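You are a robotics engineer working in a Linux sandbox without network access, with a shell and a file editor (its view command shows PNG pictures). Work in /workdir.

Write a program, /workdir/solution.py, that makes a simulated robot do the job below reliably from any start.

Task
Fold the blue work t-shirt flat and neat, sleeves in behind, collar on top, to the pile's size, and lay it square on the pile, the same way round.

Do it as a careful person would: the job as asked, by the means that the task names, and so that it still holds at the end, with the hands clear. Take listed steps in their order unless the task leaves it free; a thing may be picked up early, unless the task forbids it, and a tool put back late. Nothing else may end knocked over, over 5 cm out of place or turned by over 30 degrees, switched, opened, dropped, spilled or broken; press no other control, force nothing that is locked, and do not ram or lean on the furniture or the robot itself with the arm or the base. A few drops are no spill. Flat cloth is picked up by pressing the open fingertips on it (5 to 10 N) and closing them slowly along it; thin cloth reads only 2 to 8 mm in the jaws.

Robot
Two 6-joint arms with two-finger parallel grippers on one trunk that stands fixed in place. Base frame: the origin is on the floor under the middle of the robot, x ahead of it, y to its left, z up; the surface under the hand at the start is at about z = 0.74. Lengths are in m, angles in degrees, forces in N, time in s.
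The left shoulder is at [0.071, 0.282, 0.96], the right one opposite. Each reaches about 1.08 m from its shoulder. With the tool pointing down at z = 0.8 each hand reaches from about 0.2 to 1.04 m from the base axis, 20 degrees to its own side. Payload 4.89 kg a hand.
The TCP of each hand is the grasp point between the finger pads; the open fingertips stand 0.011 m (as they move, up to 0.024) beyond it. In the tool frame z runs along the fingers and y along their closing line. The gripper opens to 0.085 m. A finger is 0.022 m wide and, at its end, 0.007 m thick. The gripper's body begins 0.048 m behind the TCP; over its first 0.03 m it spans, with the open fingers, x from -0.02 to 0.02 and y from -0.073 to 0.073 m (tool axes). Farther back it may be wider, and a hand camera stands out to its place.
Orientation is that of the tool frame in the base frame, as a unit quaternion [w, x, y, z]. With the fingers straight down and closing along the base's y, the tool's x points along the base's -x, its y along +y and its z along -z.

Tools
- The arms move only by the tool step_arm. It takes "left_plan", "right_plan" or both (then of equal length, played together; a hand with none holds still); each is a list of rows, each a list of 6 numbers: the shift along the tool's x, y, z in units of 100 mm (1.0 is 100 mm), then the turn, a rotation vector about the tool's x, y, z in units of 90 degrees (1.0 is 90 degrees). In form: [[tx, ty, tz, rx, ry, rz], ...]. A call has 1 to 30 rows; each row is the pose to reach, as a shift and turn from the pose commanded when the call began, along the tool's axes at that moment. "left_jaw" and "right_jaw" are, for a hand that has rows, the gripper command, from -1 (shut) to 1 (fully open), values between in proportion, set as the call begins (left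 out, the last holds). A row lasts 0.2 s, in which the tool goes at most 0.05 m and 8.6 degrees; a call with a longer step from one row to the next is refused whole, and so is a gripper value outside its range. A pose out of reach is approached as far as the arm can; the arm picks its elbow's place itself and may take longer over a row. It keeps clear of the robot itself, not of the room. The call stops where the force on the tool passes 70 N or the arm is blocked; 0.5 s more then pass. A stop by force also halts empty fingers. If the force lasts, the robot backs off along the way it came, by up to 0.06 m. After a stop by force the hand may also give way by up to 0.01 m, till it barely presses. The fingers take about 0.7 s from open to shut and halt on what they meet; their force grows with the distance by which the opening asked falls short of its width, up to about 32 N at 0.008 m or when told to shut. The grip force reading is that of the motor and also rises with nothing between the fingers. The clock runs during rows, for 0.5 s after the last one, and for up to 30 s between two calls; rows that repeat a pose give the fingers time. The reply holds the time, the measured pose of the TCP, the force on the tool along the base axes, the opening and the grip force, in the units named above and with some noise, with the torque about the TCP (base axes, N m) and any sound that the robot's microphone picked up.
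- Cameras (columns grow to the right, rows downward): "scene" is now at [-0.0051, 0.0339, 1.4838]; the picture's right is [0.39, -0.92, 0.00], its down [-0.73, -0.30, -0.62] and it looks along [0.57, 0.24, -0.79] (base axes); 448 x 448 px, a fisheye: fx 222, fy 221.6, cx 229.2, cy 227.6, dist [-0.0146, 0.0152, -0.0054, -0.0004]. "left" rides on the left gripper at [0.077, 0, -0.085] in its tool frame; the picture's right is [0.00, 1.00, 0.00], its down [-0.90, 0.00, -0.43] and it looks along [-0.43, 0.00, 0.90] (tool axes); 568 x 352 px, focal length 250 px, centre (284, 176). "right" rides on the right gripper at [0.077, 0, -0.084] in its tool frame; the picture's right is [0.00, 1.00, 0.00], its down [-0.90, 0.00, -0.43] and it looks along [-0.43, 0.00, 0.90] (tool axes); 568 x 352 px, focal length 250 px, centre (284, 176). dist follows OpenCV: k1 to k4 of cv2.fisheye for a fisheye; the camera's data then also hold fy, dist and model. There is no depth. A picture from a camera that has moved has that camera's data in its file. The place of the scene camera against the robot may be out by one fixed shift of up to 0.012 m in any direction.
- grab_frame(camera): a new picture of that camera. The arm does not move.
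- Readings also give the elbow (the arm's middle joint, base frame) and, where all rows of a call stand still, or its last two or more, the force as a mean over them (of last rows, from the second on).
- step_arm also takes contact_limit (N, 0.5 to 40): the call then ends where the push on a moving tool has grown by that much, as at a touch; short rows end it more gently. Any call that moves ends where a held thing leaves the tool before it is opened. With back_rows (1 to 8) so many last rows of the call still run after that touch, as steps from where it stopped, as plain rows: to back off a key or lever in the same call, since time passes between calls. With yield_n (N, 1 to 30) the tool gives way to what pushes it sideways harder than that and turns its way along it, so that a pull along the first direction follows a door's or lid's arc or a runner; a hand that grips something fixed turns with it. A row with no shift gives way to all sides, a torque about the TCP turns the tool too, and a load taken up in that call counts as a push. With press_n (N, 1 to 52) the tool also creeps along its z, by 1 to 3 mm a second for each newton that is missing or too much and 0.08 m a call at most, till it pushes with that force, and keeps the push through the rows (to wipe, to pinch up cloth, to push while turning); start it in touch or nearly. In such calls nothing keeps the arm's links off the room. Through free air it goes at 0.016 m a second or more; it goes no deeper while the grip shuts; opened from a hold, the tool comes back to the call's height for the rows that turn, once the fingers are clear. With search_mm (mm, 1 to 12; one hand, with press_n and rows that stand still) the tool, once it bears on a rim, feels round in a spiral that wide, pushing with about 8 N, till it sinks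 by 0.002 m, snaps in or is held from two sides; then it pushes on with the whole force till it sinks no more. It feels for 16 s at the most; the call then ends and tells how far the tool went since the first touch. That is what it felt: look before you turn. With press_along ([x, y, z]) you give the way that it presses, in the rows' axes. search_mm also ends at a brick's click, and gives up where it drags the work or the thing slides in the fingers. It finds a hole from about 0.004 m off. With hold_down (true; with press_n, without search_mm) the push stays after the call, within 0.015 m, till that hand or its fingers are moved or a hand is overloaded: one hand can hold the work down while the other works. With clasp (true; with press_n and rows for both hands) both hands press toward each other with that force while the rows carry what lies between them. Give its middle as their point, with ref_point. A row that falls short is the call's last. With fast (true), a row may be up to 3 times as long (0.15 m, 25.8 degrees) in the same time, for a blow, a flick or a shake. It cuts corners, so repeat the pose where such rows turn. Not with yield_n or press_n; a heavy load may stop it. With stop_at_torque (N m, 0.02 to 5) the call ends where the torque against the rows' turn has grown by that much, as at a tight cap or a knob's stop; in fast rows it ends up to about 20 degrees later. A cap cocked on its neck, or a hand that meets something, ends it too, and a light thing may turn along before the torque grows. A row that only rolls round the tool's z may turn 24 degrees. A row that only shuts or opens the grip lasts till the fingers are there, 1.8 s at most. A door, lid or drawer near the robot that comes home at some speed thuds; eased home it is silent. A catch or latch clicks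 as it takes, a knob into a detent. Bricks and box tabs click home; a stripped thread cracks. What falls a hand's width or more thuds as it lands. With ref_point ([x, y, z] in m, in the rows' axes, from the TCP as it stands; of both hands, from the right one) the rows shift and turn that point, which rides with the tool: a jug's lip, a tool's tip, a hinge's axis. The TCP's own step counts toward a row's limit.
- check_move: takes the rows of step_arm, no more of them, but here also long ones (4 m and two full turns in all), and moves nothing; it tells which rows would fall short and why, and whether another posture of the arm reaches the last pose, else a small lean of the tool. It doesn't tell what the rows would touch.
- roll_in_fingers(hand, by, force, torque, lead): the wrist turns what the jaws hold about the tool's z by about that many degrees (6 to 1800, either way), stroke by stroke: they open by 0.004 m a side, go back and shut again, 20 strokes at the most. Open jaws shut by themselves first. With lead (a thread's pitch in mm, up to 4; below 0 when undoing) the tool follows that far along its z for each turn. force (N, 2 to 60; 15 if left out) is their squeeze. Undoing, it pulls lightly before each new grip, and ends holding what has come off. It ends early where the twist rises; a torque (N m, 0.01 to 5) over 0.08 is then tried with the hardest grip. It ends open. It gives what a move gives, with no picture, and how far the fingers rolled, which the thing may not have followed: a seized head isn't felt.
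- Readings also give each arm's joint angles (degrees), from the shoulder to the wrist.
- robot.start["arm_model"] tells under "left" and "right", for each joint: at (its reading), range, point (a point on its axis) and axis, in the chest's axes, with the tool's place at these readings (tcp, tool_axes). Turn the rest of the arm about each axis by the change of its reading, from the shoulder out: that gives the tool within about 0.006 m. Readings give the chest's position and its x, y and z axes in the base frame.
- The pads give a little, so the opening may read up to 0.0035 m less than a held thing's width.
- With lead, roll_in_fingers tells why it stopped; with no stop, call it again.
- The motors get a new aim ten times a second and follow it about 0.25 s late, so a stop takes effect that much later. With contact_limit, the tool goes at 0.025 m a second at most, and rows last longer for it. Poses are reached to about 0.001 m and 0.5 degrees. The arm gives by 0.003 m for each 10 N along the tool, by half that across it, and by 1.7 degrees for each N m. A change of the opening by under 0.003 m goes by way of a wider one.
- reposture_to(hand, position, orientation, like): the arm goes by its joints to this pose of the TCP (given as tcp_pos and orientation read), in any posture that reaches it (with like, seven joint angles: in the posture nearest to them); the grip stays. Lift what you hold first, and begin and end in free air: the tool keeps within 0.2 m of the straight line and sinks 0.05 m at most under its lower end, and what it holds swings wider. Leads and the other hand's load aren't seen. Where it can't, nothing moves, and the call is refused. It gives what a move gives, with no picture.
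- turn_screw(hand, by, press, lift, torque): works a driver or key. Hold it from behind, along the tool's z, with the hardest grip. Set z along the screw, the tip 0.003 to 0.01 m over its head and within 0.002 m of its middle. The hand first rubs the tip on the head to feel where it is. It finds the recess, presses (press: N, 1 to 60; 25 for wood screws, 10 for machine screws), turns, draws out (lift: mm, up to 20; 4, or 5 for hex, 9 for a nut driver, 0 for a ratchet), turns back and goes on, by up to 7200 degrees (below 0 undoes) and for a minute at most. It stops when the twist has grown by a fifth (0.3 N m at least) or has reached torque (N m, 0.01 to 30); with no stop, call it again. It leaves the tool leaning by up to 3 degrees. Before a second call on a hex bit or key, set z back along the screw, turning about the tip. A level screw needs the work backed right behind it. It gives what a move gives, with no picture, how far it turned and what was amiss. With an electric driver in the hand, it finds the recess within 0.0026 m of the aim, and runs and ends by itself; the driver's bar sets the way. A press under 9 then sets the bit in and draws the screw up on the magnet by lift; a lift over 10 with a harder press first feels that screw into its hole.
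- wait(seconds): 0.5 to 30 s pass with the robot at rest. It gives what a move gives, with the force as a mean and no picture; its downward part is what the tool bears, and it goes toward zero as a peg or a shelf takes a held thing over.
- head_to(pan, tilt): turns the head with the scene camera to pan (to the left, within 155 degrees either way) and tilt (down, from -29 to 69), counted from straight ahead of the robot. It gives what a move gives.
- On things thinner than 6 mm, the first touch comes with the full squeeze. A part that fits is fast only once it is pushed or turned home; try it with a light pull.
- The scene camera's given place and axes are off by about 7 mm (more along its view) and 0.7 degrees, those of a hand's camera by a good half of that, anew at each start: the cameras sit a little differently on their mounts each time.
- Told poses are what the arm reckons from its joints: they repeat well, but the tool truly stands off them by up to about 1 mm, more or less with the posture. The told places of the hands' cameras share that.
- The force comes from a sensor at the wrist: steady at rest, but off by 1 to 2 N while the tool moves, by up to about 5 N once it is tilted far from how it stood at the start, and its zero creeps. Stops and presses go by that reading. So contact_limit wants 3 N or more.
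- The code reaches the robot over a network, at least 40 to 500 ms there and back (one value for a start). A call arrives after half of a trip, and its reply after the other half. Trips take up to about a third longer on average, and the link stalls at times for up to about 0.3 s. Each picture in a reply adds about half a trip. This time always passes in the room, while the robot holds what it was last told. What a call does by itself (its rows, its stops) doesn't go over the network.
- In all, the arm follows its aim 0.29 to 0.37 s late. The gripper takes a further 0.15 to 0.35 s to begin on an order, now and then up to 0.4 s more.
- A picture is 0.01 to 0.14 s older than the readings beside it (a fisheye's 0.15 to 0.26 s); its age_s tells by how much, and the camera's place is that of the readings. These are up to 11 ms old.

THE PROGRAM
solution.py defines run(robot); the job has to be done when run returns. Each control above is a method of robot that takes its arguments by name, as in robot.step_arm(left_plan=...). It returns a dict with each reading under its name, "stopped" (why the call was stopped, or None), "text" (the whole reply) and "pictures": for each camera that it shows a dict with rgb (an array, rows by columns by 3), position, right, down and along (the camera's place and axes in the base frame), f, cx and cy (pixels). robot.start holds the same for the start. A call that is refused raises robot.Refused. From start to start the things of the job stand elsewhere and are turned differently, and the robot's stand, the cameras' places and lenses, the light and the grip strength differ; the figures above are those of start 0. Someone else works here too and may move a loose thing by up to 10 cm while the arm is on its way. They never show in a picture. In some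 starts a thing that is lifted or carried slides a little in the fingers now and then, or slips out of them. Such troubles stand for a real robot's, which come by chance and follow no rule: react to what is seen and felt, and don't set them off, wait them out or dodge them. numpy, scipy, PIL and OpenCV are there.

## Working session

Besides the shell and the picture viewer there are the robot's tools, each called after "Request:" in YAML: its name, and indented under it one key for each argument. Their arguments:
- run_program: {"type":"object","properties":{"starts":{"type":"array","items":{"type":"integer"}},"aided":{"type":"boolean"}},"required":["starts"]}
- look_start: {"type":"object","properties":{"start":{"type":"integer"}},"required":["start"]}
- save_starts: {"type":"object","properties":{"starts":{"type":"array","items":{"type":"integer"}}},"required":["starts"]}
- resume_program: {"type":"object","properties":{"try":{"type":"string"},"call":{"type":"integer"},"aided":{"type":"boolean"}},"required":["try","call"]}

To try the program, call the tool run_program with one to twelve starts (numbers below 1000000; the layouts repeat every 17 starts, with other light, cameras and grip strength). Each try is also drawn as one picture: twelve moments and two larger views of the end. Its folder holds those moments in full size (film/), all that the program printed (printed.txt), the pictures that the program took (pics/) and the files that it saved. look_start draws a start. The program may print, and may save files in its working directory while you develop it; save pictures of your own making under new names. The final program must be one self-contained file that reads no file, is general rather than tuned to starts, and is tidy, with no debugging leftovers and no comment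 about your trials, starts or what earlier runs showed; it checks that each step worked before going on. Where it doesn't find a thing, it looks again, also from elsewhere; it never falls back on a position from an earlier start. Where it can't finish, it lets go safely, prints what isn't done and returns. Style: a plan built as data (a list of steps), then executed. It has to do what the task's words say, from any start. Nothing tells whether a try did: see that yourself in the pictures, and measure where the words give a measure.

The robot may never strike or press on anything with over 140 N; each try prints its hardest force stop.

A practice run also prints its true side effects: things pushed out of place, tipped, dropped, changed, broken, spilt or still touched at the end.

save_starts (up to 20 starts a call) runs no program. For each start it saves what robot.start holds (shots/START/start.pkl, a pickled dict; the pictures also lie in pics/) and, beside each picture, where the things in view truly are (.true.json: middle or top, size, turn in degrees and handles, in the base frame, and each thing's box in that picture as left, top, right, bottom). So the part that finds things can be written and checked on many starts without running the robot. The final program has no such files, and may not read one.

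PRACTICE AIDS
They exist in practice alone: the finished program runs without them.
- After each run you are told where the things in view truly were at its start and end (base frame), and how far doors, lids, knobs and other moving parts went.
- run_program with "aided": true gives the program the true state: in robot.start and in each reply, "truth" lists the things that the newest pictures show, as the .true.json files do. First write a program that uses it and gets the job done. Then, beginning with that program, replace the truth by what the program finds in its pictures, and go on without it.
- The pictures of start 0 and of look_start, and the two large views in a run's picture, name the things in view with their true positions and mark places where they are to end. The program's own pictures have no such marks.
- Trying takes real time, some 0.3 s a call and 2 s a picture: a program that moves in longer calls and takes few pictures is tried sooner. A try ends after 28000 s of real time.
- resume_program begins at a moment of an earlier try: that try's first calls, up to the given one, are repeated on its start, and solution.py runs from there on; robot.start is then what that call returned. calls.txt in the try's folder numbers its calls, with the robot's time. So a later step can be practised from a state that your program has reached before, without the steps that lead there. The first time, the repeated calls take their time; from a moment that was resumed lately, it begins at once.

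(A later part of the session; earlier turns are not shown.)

View /tmp/a.png

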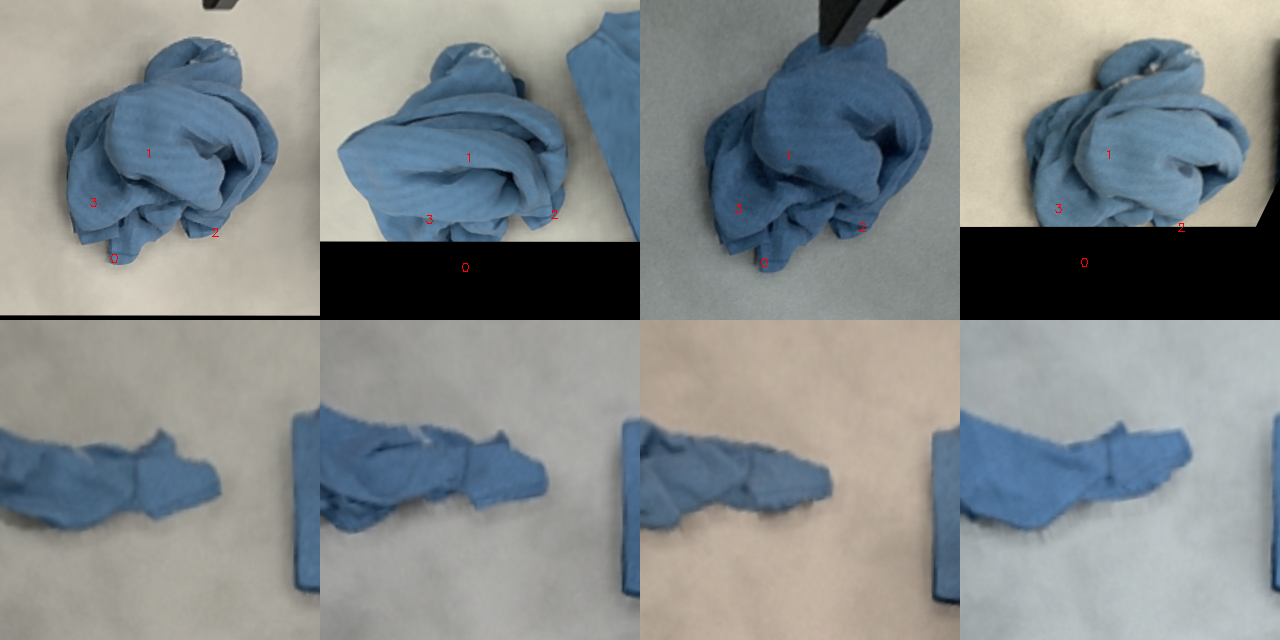

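```bash
cd /workdir; ls dev; cat dev/core.py
```

```text
base.py
core.py
crop.py
dbg.py
e1.py
e10.py
e2.py
e3.py
e4.py
e5.py
e6.py
e7.py
e8.py
e9.py
lay.py
layouts.json
lg.sh
m10.py
mk.sh
mock.py
mont.py
pre.py
top.py
util.py
vis.py
xp.py
import numpy as np
import cv2
from scipy import ndimage
from scipy.spatial import cKDTree
from scipy.spatial.transform import Rotation

HANDS = ("left", "right")
OTHER = {"left": "right", "right": "left"}
SIDE = {"left": 1.0, "right": -1.0}
DOWN = np.diag([-1.0, 1.0, -1.0])
UP = np.array([0.0, 0.0, 1.0])
FULL_OPEN = 0.085
MAST = np.array([-0.05, 0.0])
LEANS = np.array([(out, across) for out in range(-40, 111, 10) for across in range(-40, 41, 10)], float)


class Trouble(Exception):
    """A step did not work."""


def unit(v):
    return np.asarray(v, float) / (np.linalg.norm(v, axis=-1, keepdims=True) + 1e-12)


def heading(v):
    return np.degrees(np.arctan2(v[1], v[0]))


def direction(degrees):
    return np.stack([np.cos(np.radians(degrees)), np.sin(np.radians(degrees))], -1)


def wrap(degrees, period=360.0):
    return (degrees + period / 2) % period - period / 2


# ---------------------------------------------------------------- arms
# A pose is [x, y, z, spin, lean_x, lean_y]: the downward tool is spun about the
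# vertical, then its tip leans along the lean vector (degrees).

def pose(xy, z, spin=0.0, lean=(0.0, 0.0)):
    return np.array([xy[0], xy[1], z, spin, lean[0], lean[1]], float)


def moved(p, xy=None, z=None, turn=0.0):
    """The pose p at another place, turned about the vertical."""
    lean = np.hypot(p[4], p[5]) * direction(heading(p[4:]) + turn)
    return pose(p if xy is None else xy, p[2] if z is None else z, p[3] + turn, lean)


def axes_of(poses):
    flat = np.reshape(poses, (-1, 6))
    zero = np.zeros(len(flat))
    lean = Rotation.from_rotvec(np.c_[flat[:, 5], -flat[:, 4], zero], degrees=True)
    spin = Rotation.from_rotvec(np.c_[zero, zero, flat[:, 3]], degrees=True)
    return (lean.as_matrix() @ spin.as_matrix() @ DOWN).reshape(np.shape(poses)[:-1] + (3, 3))


def arm_base(hand):
    return np.array([0.06, 0.42 * SIDE[hand], 0.96])


def arm_shape(hand, poses):
    """Balls (middles, radii) that cover the arm, and how well the joints allow the poses."""
    side, base, axes = SIDE[hand], arm_base(hand), axes_of(poses)
    tcp, x, y, z = poses[..., :3], axes[..., 0], axes[..., 1], axes[..., 2]
    wrist3 = tcp - 0.242 * z
    out = wrist3 - base
    radius = np.hypot(out[..., 0], out[..., 1])
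    turn = np.arctan2(out[..., 1], out[..., 0]) + side * np.arcsin(0.134 / np.maximum(radius, 0.134))
    ahead = np.stack([np.cos(turn), np.sin(turn), 0 * turn], -1)
    across = np.cross(UP, ahead)
    link = np.cross(z, across)
    wrist2 = wrist3 - 0.1 * unit(link)
    wrist1 = wrist2 + side * 0.127 * across
    far, high = np.sum((wrist2 - base) * ahead, -1), wrist2[..., 2] - base[2]
    span = np.hypot(far, high)
    rise = np.arctan2(high, far) + np.arccos(np.clip((span ** 2 + 0.425 ** 2 - 0.392 ** 2) / (0.85 * span), -1, 1))
    elbow = base + 0.425 * (np.cos(rise)[..., None] * ahead + np.sin(rise)[..., None] * UP)
    inward = -side * 0.138 * across
    balls = [(base + inward + (elbow - base) * k / 4, 0.06) for k in range(5)]
    balls += [(elbow + (wrist1 - elbow) * k / 4, 0.055 if k in (0, 4) else 0.045) for k in range(5)]
    balls += [(wrist2, 0.055), (wrist3, 0.055), (tcp - 0.16 * z, 0.045), (tcp - 0.1 * z, 0.045),
              (tcp - 0.06 * z + 0.04 * y, 0.027), (tcp - 0.06 * z - 0.04 * y, 0.027),
              (tcp + 0.08 * x - 0.092 * z, 0.028), (tcp, 0.015)]
    middles, radii = np.stack([b[0] for b in balls], -2), np.array([b[1] for b in balls])
    roll = np.degrees(np.arccos(np.clip(-np.sum(unit(link) * x, -1), -1, 1)))
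    own = ball_gap(middles[..., :5, :], radii[:5], middles[..., 12:, :], radii[12:])
    mast = np.min(np.linalg.norm(middles[..., :2] - MAST, axis=-1) - radii, axis=-1)
    ease = np.min([0.808 - span, span - 0.16, radius - 0.22, (166 - roll) / 100, own - 0.02, mast - 0.1,
                   np.linalg.norm(link, axis=-1) - 0.4], axis=0)
    return middles, radii, ease


def ball_gap(a, a_radii, b, b_radii):
    apart = np.sqrt(np.abs(np.sum(a * a, -1)[..., None] + np.sum(b * b, -1)[..., None, :] - 2 * a @ b.swapaxes(-1, -2)))
    return np.min(apart - a_radii[:, None] - b_radii, axis=(-1, -2))


def arms_gap(poses):
    return ball_gap(*arm_shape("left", poses["left"])[:2], *arm_shape("right", poses["right"])[:2])


class Table:
    """The table top; walls stand along its far and left edges."""

    def __init__(self, near=0.0, far=2.0, right=-2.0, left=2.0, z=0.74):
        self.near, self.far, self.right, self.left, self.z = near, far, right, left, z

    def inside(self, xy):
        x, y = np.moveaxis(np.asarray(xy), -1, 0)[:2]
        return np.min([x - self.near, self.far - x, y - self.right, self.left - y], axis=0)

    def ease(self, hand, poses):
        """Positive where the arm reaches the poses, clear of the table and the walls."""
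        middles, radii, ease = arm_shape(hand, poses)
        room = np.min([self.far + 0.015 - middles[..., 0], self.left + 0.015 - middles[..., 1],
                       middles[..., 2] - self.z], axis=0) - radii
        return np.minimum(ease, room.min(-1))

    def strain(self, hand, poses, other, slack=0.0):
        """By how much the poses are out of reach or too near the room or the other arm."""
        gap = arms_gap({hand: poses, OTHER[hand]: other})
        return np.maximum(slack / 4 - self.ease(hand, poses), 0) + np.maximum(0.03 + slack - gap, 0)

    def leaned(self, hand, path, other):
        """The path with as little and as even a lean added as keeps it free of strain."""
        out = outward(hand, path)
        frames = np.stack([out, out[:, ::-1] * [-1, 1]], 1)
        tries = np.repeat(path[:, None], len(LEANS), 1)
        tries[..., 4:] += LEANS @ frames
        costs = self.strain(hand, tries, other[:, None], 0.02)
        costs = 2e3 * costs + 1e6 * costs ** 2 + np.linalg.norm(LEANS, axis=1) / 10
        costs[-1] *= 8
        change = np.sum((LEANS[:, None] - LEANS) ** 2, -1) / 30
        total, links = np.where(np.any(LEANS, 1), np.inf, 0), []
        for cost in costs[1:]:
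            links.append((total + change).argmin(1))
            total = (total + change).min(1) + cost
        picks = [total.argmin()]
        for link in links[::-1]:
            picks.insert(0, link[picks[0]])
        best = tries[np.arange(len(path)), picks]
        allowed = self.strain(hand, best, other, 0.01)
        for _ in range(6):
            trial = best.copy()
            trial[1:-1] = (path + ndimage.uniform_filter1d(best - path, 3, axis=0))[1:-1]
            fine = self.strain(hand, trial, other, 0.01) <= allowed
            best[fine] = trial[fine]
        return best

    def trace(self, stops, moving):
        """Closely spaced poses through each hand's stops, leaned where needed, and the worst strain left."""
        marks = np.r_[0, np.cumsum(np.floor(row_counts(stops, 0.03, 10.0)) + 1)]
        paths = {hand: resample(stops[hand], marks, np.arange(marks[-1] + 1)) for hand in HANDS}
        for hand in [*moving] * len(moving):
            if self.strain(hand, paths[hand], paths[OTHER[hand]])[1:].any():
                paths[hand] = self.leaned(hand, paths[hand], paths[OTHER[hand]])
        strain = np.max([self.strain(hand, paths[hand], paths[OTHER[hand]]) for hand in moving], axis=0)
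        return {hand: paths[hand] for hand in moving}, strain.max() - strain[0]


def outward(hand, poses):
    return unit(np.asarray(poses)[..., :2] - arm_base(hand)[:2])


class Arms:
    """Moves the hands along ways given in the base frame."""

    def __init__(self, robot):
        self.robot, self.now, self.table = robot, robot.start, Table()
        self.aim = {hand: self.measured(hand) for hand in HANDS}

    def measured(self, hand):
        w, x, y, z = self.now[hand + "_orientation"]
        axes, place = Rotation.from_quat([x, y, z, w]).as_matrix(), self.now[hand + "_tcp_pos"]
        lean = np.degrees(np.arccos(np.clip(-axes[2, 2], -1, 1))) * unit(axes[:2, 2])
        spun = DOWN @ axes_of(pose(place, 0, 0, lean)).T @ axes @ DOWN
        ahead = heading(outward(hand, place)) + 10 * SIDE[hand]
        return pose(place, place[2], ahead + wrap(heading(spun[:, 0]) - ahead), lean)

    def force(self, hand):
        return np.array(self.now[hand + "_ft_force"])

    def width(self, hand):
        return self.now[hand + "_width"]

    def play(self, rows, jaws=None, **options):
        """Runs one pose a row. Returns why the arms stopped, or None."""
        for first in range(0, len(next(iter(rows.values()))), 30):
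            call = dict(options)
            for hand, path in rows.items():
                part, axes = np.array(path[first:first + 30]), axes_of(self.aim[hand])
                shifts = (part[:, :3] - self.aim[hand][:3]) @ axes * 10
                turns = Rotation.from_matrix(axes.T @ axes_of(part)).as_rotvec(degrees=True) / 90
                call[hand + "_plan"] = np.c_[shifts, turns].tolist()
                if jaws and hand in jaws:
                    call[hand + "_jaw"] = float(np.clip(2 * jaws[hand] / FULL_OPEN - 1, -1, 1))
            self.now = self.robot.step_arm(**call)
            for hand, path in rows.items():
                asked, reached = path[first:first + 30][-1], self.measured(hand)
                exact = not (self.now["stopped"] or "press_n" in options)
                near = np.linalg.norm(asked[:3] - reached[:3]) < 0.01 and np.abs(asked[3:] - reached[3:]).max() < 4
                self.aim[hand] = np.array(asked) if exact and near else reached
            if self.now["stopped"]:
                return self.now["stopped"]
        return None

    def trace(self, ways):
        count = len(next(iter(ways.values())))
        stops = {hand: np.array([self.aim[hand], *ways.get(hand, [self.aim[hand]] * count)]) for hand in HANDS}
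        return self.table.trace(stops, sorted(ways, reverse=True))

    def go(self, ways, speed=0.24, jaws=None, rest=0, fast=False):
        """Moves each hand through its waypoints, the hands in step."""
        paths, strain = self.trace(ways)
        if strain > 0.008:
            raise Trouble("the arms find no free way")
        marks = np.r_[0, np.cumsum(row_counts(paths, speed * 0.2, 20.0 if fast else 8.0))]
        at = np.r_[np.linspace(0, marks[-1], int(marks[-1]) + 2)[1:], [marks[-1]] * rest]
        rows = {hand: resample(path, marks, at) for hand, path in paths.items()}
        stopped = self.play(rows, jaws, **({"fast": True} if fast else {}))
        if stopped:
            raise Trouble(stopped)
        for hand, path in paths.items():
            if np.linalg.norm(path[-1, :3] - self.measured(hand)[:3]) > 0.02:
                raise Trouble(f"the {hand} hand fell short of its aim")

    def grip(self, hands, opening, rows=1, **options):
        self.play({hand: [self.aim[hand]] * rows for hand in hands}, dict.fromkeys(hands, opening), **options)


def row_counts(paths, step, turn):
    """How many rows each stretch of the paths takes."""
    steps = [np.diff(path, axis=0) for path in paths.values()]
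    return np.max([np.maximum(np.linalg.norm(s[:, :3], axis=1) / step,
                              1.1 * np.linalg.norm(s[:, 3:], axis=1) / turn) for s in steps], axis=0)


def resample(points, marks, at):
    return np.stack([np.interp(at, marks, column) for column in np.transpose(points)], -1)


def grasp_choices(table, hand, xy, z, closing, strict):
    """Poses that set both fingertips down at xy; the cheapest first."""
    ahead = heading(outward(hand, xy))
    spin, tilt = (g.ravel() for g in np.meshgrid(ahead + wrap(closing + 90 + np.arange(0, 360, 10.0) - ahead),
                                                 [0, 10, 20, 28, 35, 40, -10, -20, -30, -40]))
    poses = np.c_[np.tile([xy[0], xy[1], z], (len(spin), 1)), spin, tilt[:, None] * direction(spin)]
    cost = strict * np.abs(wrap(spin + 90 - closing, 180)) + np.abs(tilt) + 0.1 * np.abs(spin - ahead)
    cost[(table.ease(hand, poses) < 0) | (np.abs(spin - ahead) > 125)] = np.inf
    best = [k for k in np.argsort(cost)[:70] if np.isfinite(cost[k])]
    return poses[best], cost[best]


def choose_grasps(table, spots, z, strict=1.0):
    """A pose for each hand's (place, closing direction) with the arms clear of each other, and the cost."""
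    found = {hand: grasp_choices(table, hand, xy, z, closing, strict)
             for hand, (xy, closing) in spots.items()}
    if any(len(cost) == 0 for _, cost in found.values()):
        return None, np.inf
    if len(found) == 1:
        (hand, (poses, cost)), = found.items()
        return {hand: poses[0]}, cost[0]
    (left, left_cost), (right, right_cost) = found["left"], found["right"]
    gap = arms_gap({"left": left[:, None], "right": right[None]})
    cost = np.where(gap > 0.03, left_cost[:, None] + right_cost + 500 * np.maximum(0.08 - gap, 0), np.inf)
    i, j = np.unravel_index(cost.argmin(), cost.shape)
    return ({"left": left[i], "right": right[j]} if np.isfinite(cost[i, j]) else None), cost[i, j]
```

```bash
cd /workdir; cat dev/vis.py dev/xp.py dev/pre.py dev/dbg.py dev/mk.sh dev/lg.sh
```

```text
# ---------------------------------------------------------------- seeing
CELL = 0.0025


def project(camera, points):
    """Pixels of points in the base frame; those behind the camera fall outside the picture."""
    offset = np.asarray(points, float) - camera["position"]
    x, y, z = (offset @ np.asarray(camera[axis]) for axis in ("right", "down", "along"))
    scale = 1 / np.maximum(z, 1e-6)
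    if camera.get("model") == "fisheye":
        angle = np.arctan2(np.hypot(x, y), z)
        scale = angle * np.polyval([*camera["dist"][::-1], 1], angle ** 2) / (np.hypot(x, y) + 1e-12)
        scale = np.where(angle < 1.1, scale, 1e6)
    return np.stack([camera["cx"] + camera["f"] * scale * x,
                     camera["cy"] + camera.get("fy", camera["f"]) * scale * y], -1)


class View:
    """Pictures laid out as a map of a level plane; the first picture that shows a cell gives its colour."""

    def __init__(self, cameras, low, high, z):
        self.low, self.z = np.array(low, float), z
        self.xy = np.stack(np.meshgrid(*(np.arange(a, b, CELL) for a, b in zip(low, high)), indexing="ij"), -1)
        self.seen = np.zeros(self.xy.shape[:2], bool)
        self.rgb = np.ones(self.seen.shape + (3,), np.float32)
        for camera in cameras:
            pixels = project(camera, np.dstack([self.xy, np.full(self.seen.shape, z)]))
            pixels = np.clip(pixels, -9, 9999).astype(np.float32)
            rgb, free = balanced(camera)
            new = (cv2.remap(free, pixels, None, cv2.INTER_LINEAR) > 0.99) & ~self.seen
            self.rgb[new] = cv2.remap(rgb, pixels, None, cv2.INTER_LINEAR)[new]
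            self.seen |= new
        self.cloth = ndimage.binary_opening(blueness(cv2.GaussianBlur(self.rgb, (0, 0), 0.7)) > 0.14)

    def cells(self, xy):
        return (np.asarray(xy) - self.low) / CELL

    def sample(self, field, xy):
        return ndimage.map_coordinates(field.astype(np.float32), np.moveaxis(self.cells(xy), -1, 0),
                                       order=1, mode="nearest")

    def area(self, polygon):
        corners = np.round(self.cells(polygon)[:, ::-1]).astype(np.int32)
        return cv2.fillPoly(np.zeros(self.seen.shape, np.uint8), [corners], 1) > 0

    def blobs(self, mask, least=0.004):
        """The connected parts of the mask, holes filled, the largest first."""
        labels = ndimage.label(mask)[0]
        sizes = np.bincount(labels.ravel()) * CELL ** 2
        return [ndimage.binary_fill_holes(labels == k) for k in np.argsort(-sizes) if k and sizes[k] > least]

    def outline(self, blob):
        """Evenly spaced points anticlockwise round the blob."""
        contour = max(cv2.findContours(blob.astype(np.uint8), cv2.RETR_EXTERNAL, cv2.CHAIN_APPROX_NONE)[0], key=len)
        ring = ndimage.gaussian_filter1d(self.low + CELL * contour[:, 0, ::-1], 1.0, axis=0, mode="wrap")
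        return spaced(ring, CELL)


def spaced(ring, step):
    closed = np.vstack([ring, ring[:1]])
    marks = np.r_[0, np.cumsum(np.linalg.norm(np.diff(closed, axis=0), axis=1))]
    return resample(closed, marks, np.arange(0, marks[-1], step))


def blueness(rgb):
    return (rgb[..., 2] - rgb[..., 0]) / (rgb[..., 2] + rgb[..., 0] + 0.05)


def balanced(camera):
    """The picture scaled so that its light grey is white, and where the fingers leave it free."""
    rgb = camera["rgb"].astype(np.float32)
    red = rgb[..., 0]
    rgb /= np.median(rgb[red >= np.percentile(red, 80)], axis=0)
    free = np.ones(red.shape, np.float32)
    if camera.get("model") != "fisheye":
        smooth = cv2.GaussianBlur(rgb, (0, 0), 1.5)
        labels = ndimage.label((smooth[..., 2] < 0.3) & (blueness(smooth) < 0.15))[0]
        fingers = np.isin(labels, labels[-1][labels[-1] > 0])
        fingers[:int(camera["cy"] + 0.12 * camera["f"])] = False
        free[ndimage.binary_dilation(fingers, iterations=12)] = 0
    return rgb, free

def setup(robot):
    robot=Spy(robot); a=Arms(robot)
    if not any(t["name"].startswith("folded") for t in robot.last.get("truth") or []): robot.grab_frame(camera="scene")
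    p=max((t for t in robot.last["truth"] if t["name"].startswith("folded")),key=lambda t:t["centre"][2])
    _,_,x0,yl=min(LAY,key=lambda l:np.hypot(l[0]-p["centre"][0],l[1]-p["centre"][1]))
    a.var=int(np.abs(SIG-robot.start['pictures']['left']['rgb'].mean((0,1))).sum(1).argmin()) if 'left' in robot.start['pictures'] else 0
    a.lay=int(np.argmin([np.hypot(l[0]-p['centre'][0],l[1]-p['centre'][1]) for l in LAY]))
    a.table=Table(x0,x0+0.75,yl-1.4,yl); a.pile=p
    return robot,a
def see(robot,cam="scene"):
    robot.grab_frame(camera=cam); t=robot.truth()
    return np.array(t["own_corners"]+[t["neck"],t["centre"]])[:,:2]
def pinch(a, spots, opening=0.04, z=0.7645, strict=1.0, over=0.88, then=None):
    g,_=choose_grasps(a.table,spots,z,strict); a.robot.note("grasp",g)
    a.go({h:[moved(a.aim[h],z=max(over,a.aim[h][2])),moved(p,z=over),moved(p,z=z+0.03)] for h,p in g.items()},speed=0.45,fast=True,jaws=dict.fromkeys(g,opening))
    a.go({h:[p] for h,p in g.items()},speed=0.06)
    a.grip(list(g),0)
    return {h:pose(p,p[2],p[3]) for h,p in g.items()}
def release(a,hands,opening=0.035,up=0.07):
    a.grip(hands,opening)
    a.go({h:[moved(a.aim[h],z=a.aim[h][2]+up)] for h in hands})
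def look(a):
    T=a.table; yc=T.left-0.43
    a.go({"left":[pose([min(T.near+0.27,0.62),yc],1.3,0,[-8,0])],"right":[pose([0.45,-0.3],1.15,0)]},speed=0.5,fast=True,jaws={"left":0.085})
    a.robot.grab_frame(camera="left")
    return see(a.robot)

def run(robot):
    try: main(robot)
    except Exception as e:
        import traceback; print("FAIL",repr(e)[:200],[f.lineno for f in traceback.extract_tb(e.__traceback__)])
def carry(a,G,*ws,**k):
    a.go({h:[moved(G[h],[w[0],w[1]+SIDE[h]*w[3]/2],w[2]) for w in ws] for h in HANDS},**k)
def stretch(a,G,x,y,z,w,most):
    while w<most:
        w+=0.012; carry(a,G,(x,y,z,w))
        if a.force("right")[1]-a.force("left")[1]>5: break
    return w

def swing(a,G,rows):
    R={}
    for h in HANDS:
        P=np.array([moved(G[h],[w[0],w[1]+SIDE[h]*w[3]/2],w[2]) for w in rows])
        lean=a.table.lean_out(h,P)[0]; k=np.arange(len(P))
        now=a.aim[h][4:]@outward(h,a.aim[h])
        lean=np.maximum(np.max(lean-6*np.abs(k[:,None]-k),axis=1),now-6*(k+1))
        P[:,4:]+=lean[:,None]*outward(h,P); R[h]=P
    a.play(R,fast=True)
def line(p,q,n): return [np.add(p,np.subtract(q,p)*k/n) for k in range(1,n+1)]
def park(a,h): 
    a.go({h:[pose([0.45,0.4*SIDE[h]],1.15,0)]},speed=0.5,fast=True)
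def drag(a,h,p,q,closing,lift=0.04,strict=0.5,**k):
    G=pinch(a,{h:(p,closing)},then={h:[[*q,0.78]]},strict=strict,**k)[h]
    a.go({h:[moved(G,p+(q-p)*0.25,0.77+lift),moved(G,p+(q-p)*0.7,0.77+lift),moved(G,q,0.772)]},speed=0.18)
    release(a,[h])
def flip(a,h,p,q,closing,top,strict=1.0):
    G=pinch(a,{h:(p,closing)},then={h:[[*q,0.78]]},strict=strict,over=0.86)[h]
    a.go({h:[moved(G,p+(q-p)*f,0.768+top*z) for f,z in ((0.1,0.5),(0.3,0.87),(0.5,1),(0.75,0.8),(0.95,0.35),(1,0.1))]},speed=0.15)
    a.robot.grab_frame(camera="scene")
    release(a,[h])
def look_pile(a):
    p=np.array(a.pile["centre"][:2])
    a.go({"left":[pose([0.5,0.35],1.15,0)],"right":[pose(p-[0.05,0],1.12,0,[-10,0])]},speed=0.5,fast=True,jaws={"right":0.085})
    a.robot.grab_frame(camera="right"); see(a.robot)
def frame(K):
    mid=(K[0]+K[1])/2; u=unit(K[4]-mid); s=np.array([u[1],-u[0]])
    return (lambda l,w: mid+l*u+w*s),heading(-u)
def onpile(a,G,h,s,z,w):
    yaw=a.pile["yaw"]+90
    return moved(G[h],np.array(a.pile["centre"][:2])+s*direction(yaw)+SIDE[h]*w/2*direction(yaw+90),z,yaw)
def flip2(a,jobs,closing,roll=40,opening=0.035,strict=1.0):
    G=pinch(a,{h:(np.array(p),closing) for h,(p,q) in jobs.items()},opening=opening,then={h:[[*q,0.78]] for h,(p,q) in jobs.items()},strict=strict,over=0.86)
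    W={}
    for h,(p,q) in jobs.items():
        p=np.array(p);q=np.array(q); r=np.linalg.norm(q-p)/2+0.008
        W[h]=[pose(p+(q-p)*(1-np.cos(t))/2,0.767+r*np.sin(t)*0.95+0.008*t/np.pi,G[h][3],-unit(q-p)*roll*max(0,t/np.pi*1.5-0.5)) for t in np.radians([30,60,90,120,150,180])]
    a.go(W,speed=0.15)
    a.robot.grab_frame(camera="scene")
    a.grip(list(jobs),0.025)
    a.go({h:[moved(a.aim[h],a.aim[h][:2]+0.04*unit(np.subtract(q,p)),0.82)] for h,(p,q) in jobs.items()})

def survey(a):
    T=a.table; yc=T.left-0.43
    a.go({"left":[pose([min(T.near+0.27,0.62),yc],1.3,0,[-8,0])],"right":[pose([0.45,-0.3],1.15,0)]},speed=0.6,fast=True,jaws={"left":0.085})
    c=a.robot.grab_frame(camera="left")["pictures"]["left"]
    v=View([c],(T.near-0.02,a.pile["centre"][1]+0.17),(T.far,T.left),0.748)
    return v.outline(v.blobs(v.cloth)[0])
def extreme(o,d,inset=0.0):
    d=unit(d); return o[np.argmax(o@d)]-inset*d
def arc(p,q,spin,t0,t1,end=0.012,high=0.95):
    r=np.linalg.norm(q-p)/2+0.008; d=unit(q-p); e=direction(spin)*np.sign(direction(spin)@d)
    return np.array([pose(p+(q-p)*(1-np.cos(t))/2,0.7645+r*np.sin(t)*high+end*t/np.pi,spin,e*(t0-(t0+t1)*t/np.pi)) for t in np.radians(np.arange(0,181,22.5))])
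def plan_flip(a,h,p,q,m0=35,m1=60,**k):
    ahead=heading(outward(h,p)); best=None
    for dev in (0,15,-15,30,-30):
      for s in (0,180):
        spin=ahead+wrap(heading(q-p)+s+dev-ahead)
        P=np.array([arc(p,q,spin,t0,t1,**k) for t0 in range(m0,-41,-10) for t1 in range(m1,-41,-10)])
        sc=np.array([0.5*t0+t1-abs(dev)-0.1*abs(spin-ahead) for t0 in range(m0,-41,-10) for t1 in range(m1,-41,-10)])
        sc[a.table.ease(h,P).min(1)<0]=-1e9
        if best is None or sc.max()>best[0]: best=sc.max(),P[sc.argmax()]
    a.robot.note("flip",h,best[0],best[1][0],best[1][-1])
    return best[1]
def down(a,g,opening=0.04,over=0.86):
    a.go({h:[moved(a.aim[h],z=max(over,a.aim[h][2])),moved(p,z=over),moved(p,z=p[2]+0.03)] for h,p in g.items()},speed=0.5,fast=True,jaws=dict.fromkeys(g,opening))
    a.go({h:[p] for h,p in g.items()},speed=0.06)
def flip1(a,jobs,opening=0.035,**k):
    P={h:plan_flip(a,h,np.array(p),np.array(q),**k) for h,(p,q) in jobs.items()}
    down(a,{h:P[h][0] for h in P},opening); a.grip(list(P),0)
    a.go({h:P[h][1:] for h in P},speed=0.2,fast=True)
    a.robot.grab_frame(camera="scene")
    a.grip(list(P),0.045)
    a.go({h:[a.aim[h]+np.r_[-0.04*axes_of(a.aim[h])[:,2]+[0,0,0.02],0,0,0],a.aim[h]+np.r_[-0.05*axes_of(a.aim[h])[:,2]+[0,0,0.08],0,0,0]] for h in P})

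def to_hem(robot,a,closing=0,inset=0.015):
    T=a.table; yc=T.left-0.44
    robot.head_to(pan=10, tilt=42)
    K=see(robot)
    d=unit(K[5]-K[0])
    G=pinch(a,{"left":(K[0]+0.012*d,heading(d)+90)},over=0.95)
    xm=max(T.near+0.3,0.55)
    L=G["left"]
    a.go({"left":[moved(L,z=1.1),moved(L,[xm,yc-0.2],1.58),moved(L,[xm,yc-0.1],1.48),moved(L,[xm,yc+0.25],1.15)]})
    K=see(robot)
    d=unit(a.aim["left"][:2]-K[2])
    G.update(pinch(a,{"right":(K[2]+0.015*d,heading(d)+90)},strict=0.3))
    xn=max(T.near+0.08,0.38)
    carry(a,G,(xm-0.05,yc,1.25,0.5),(xn,yc,1.29,0.70),(T.near+0.62,yc,0.8,0.70))
    release(a,["left"],0.05,0.1)
    K=see(robot)
    d=unit(K[5]-K[3])
    G.update(pinch(a,{"left":(K[3]+0.015*d,heading(d)+90)},strict=0.3,over=0.9,then={"left":[[xn,yc+0.35,1.3]]}))
    carry(a,G,(xm,yc,1.1,0.55),(xn,yc,1.35,0.63))
    w=stretch(a,G,xn,yc,1.35,0.63,0.68)
    carry(a,G,(T.near+0.64,yc,0.83,w),(T.near+0.66,yc,0.775,w))
    release(a,HANDS); K=look(a)
    l,r=sorted(K[:2],key=lambda p:-p[1])
    G=pinch(a,{"left":(l+[inset,-0.018],closing),"right":(r+[inset,0.018],-closing)})
    carry(a,G,(xm,yc,1.1,0.39),(xm,yc,1.49,0.40))
    w=stretch(a,G,xm,yc,1.49,0.40,0.44)
    return G,xm,yc,w

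import time as _time
np.set_printoptions(precision=3,suppress=True,linewidth=300)
class Spy:
    """dev only: logs calls to a file"""
    def __init__(self, robot):
        self._r=robot; self.start=robot.start; self.Refused=robot.Refused; self._t=_time.time(); self.last=robot.start; self._n=0
        self._f=open("log.txt","w")
    def note(self,*a): print(*a,file=self._f,flush=True)
    def __getattr__(self,name):
        def call(**kw):
            o=getattr(self._r,name)(**kw); self._n+=1
            self.last=o={**self.last,**o}
            odd=[l for l in o['text'].split('\n') if not l.startswith(('time','left_','right_','left joints','right joints','chest','head','pictures'))]
            k={a:(len(b) if a.endswith('plan') else (round(b,2) if isinstance(b,float) else b)) for a,b in kw.items()}
            t=self.truth() if name=='grab_frame' else None
            self.note(f"{self._n} [{_time.time()-self._t:.0f}r {o['time']:.1f}s] {name} {k}", *[f"{h[0]}:{np.round(o[h+'_tcp_pos'],3).tolist()} F{o[h+'_ft_force']} w{o[h+'_width']}" for h in HANDS if h+'_plan' in kw], *odd, (t['own_corners'],t['neck'],t['lies_open'],t['top_z']) if t and 'own_corners' in t else (t or ''))
            return o
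        return call
    def truth(self):
        for t in self.last.get("truth", []) or []:
            if t["name"].startswith("blue work"): return t
cd /workdir; cat dev/core.py dev/vis.py dev/dbg.py dev/lay.py dev/xp.py dev/pre.py dev/$1.py > solution.py; python3 -c "import solution"; date
cut -c1-${W:-230} /workdir/runs/$1/log.txt | sed "s/_plan//g; s/step_arm//; s/'//g; s/, /,/g; s/0\././g; s/array//g; s/left/l/g; s/right/r/g;s/fast: True/F/"
```

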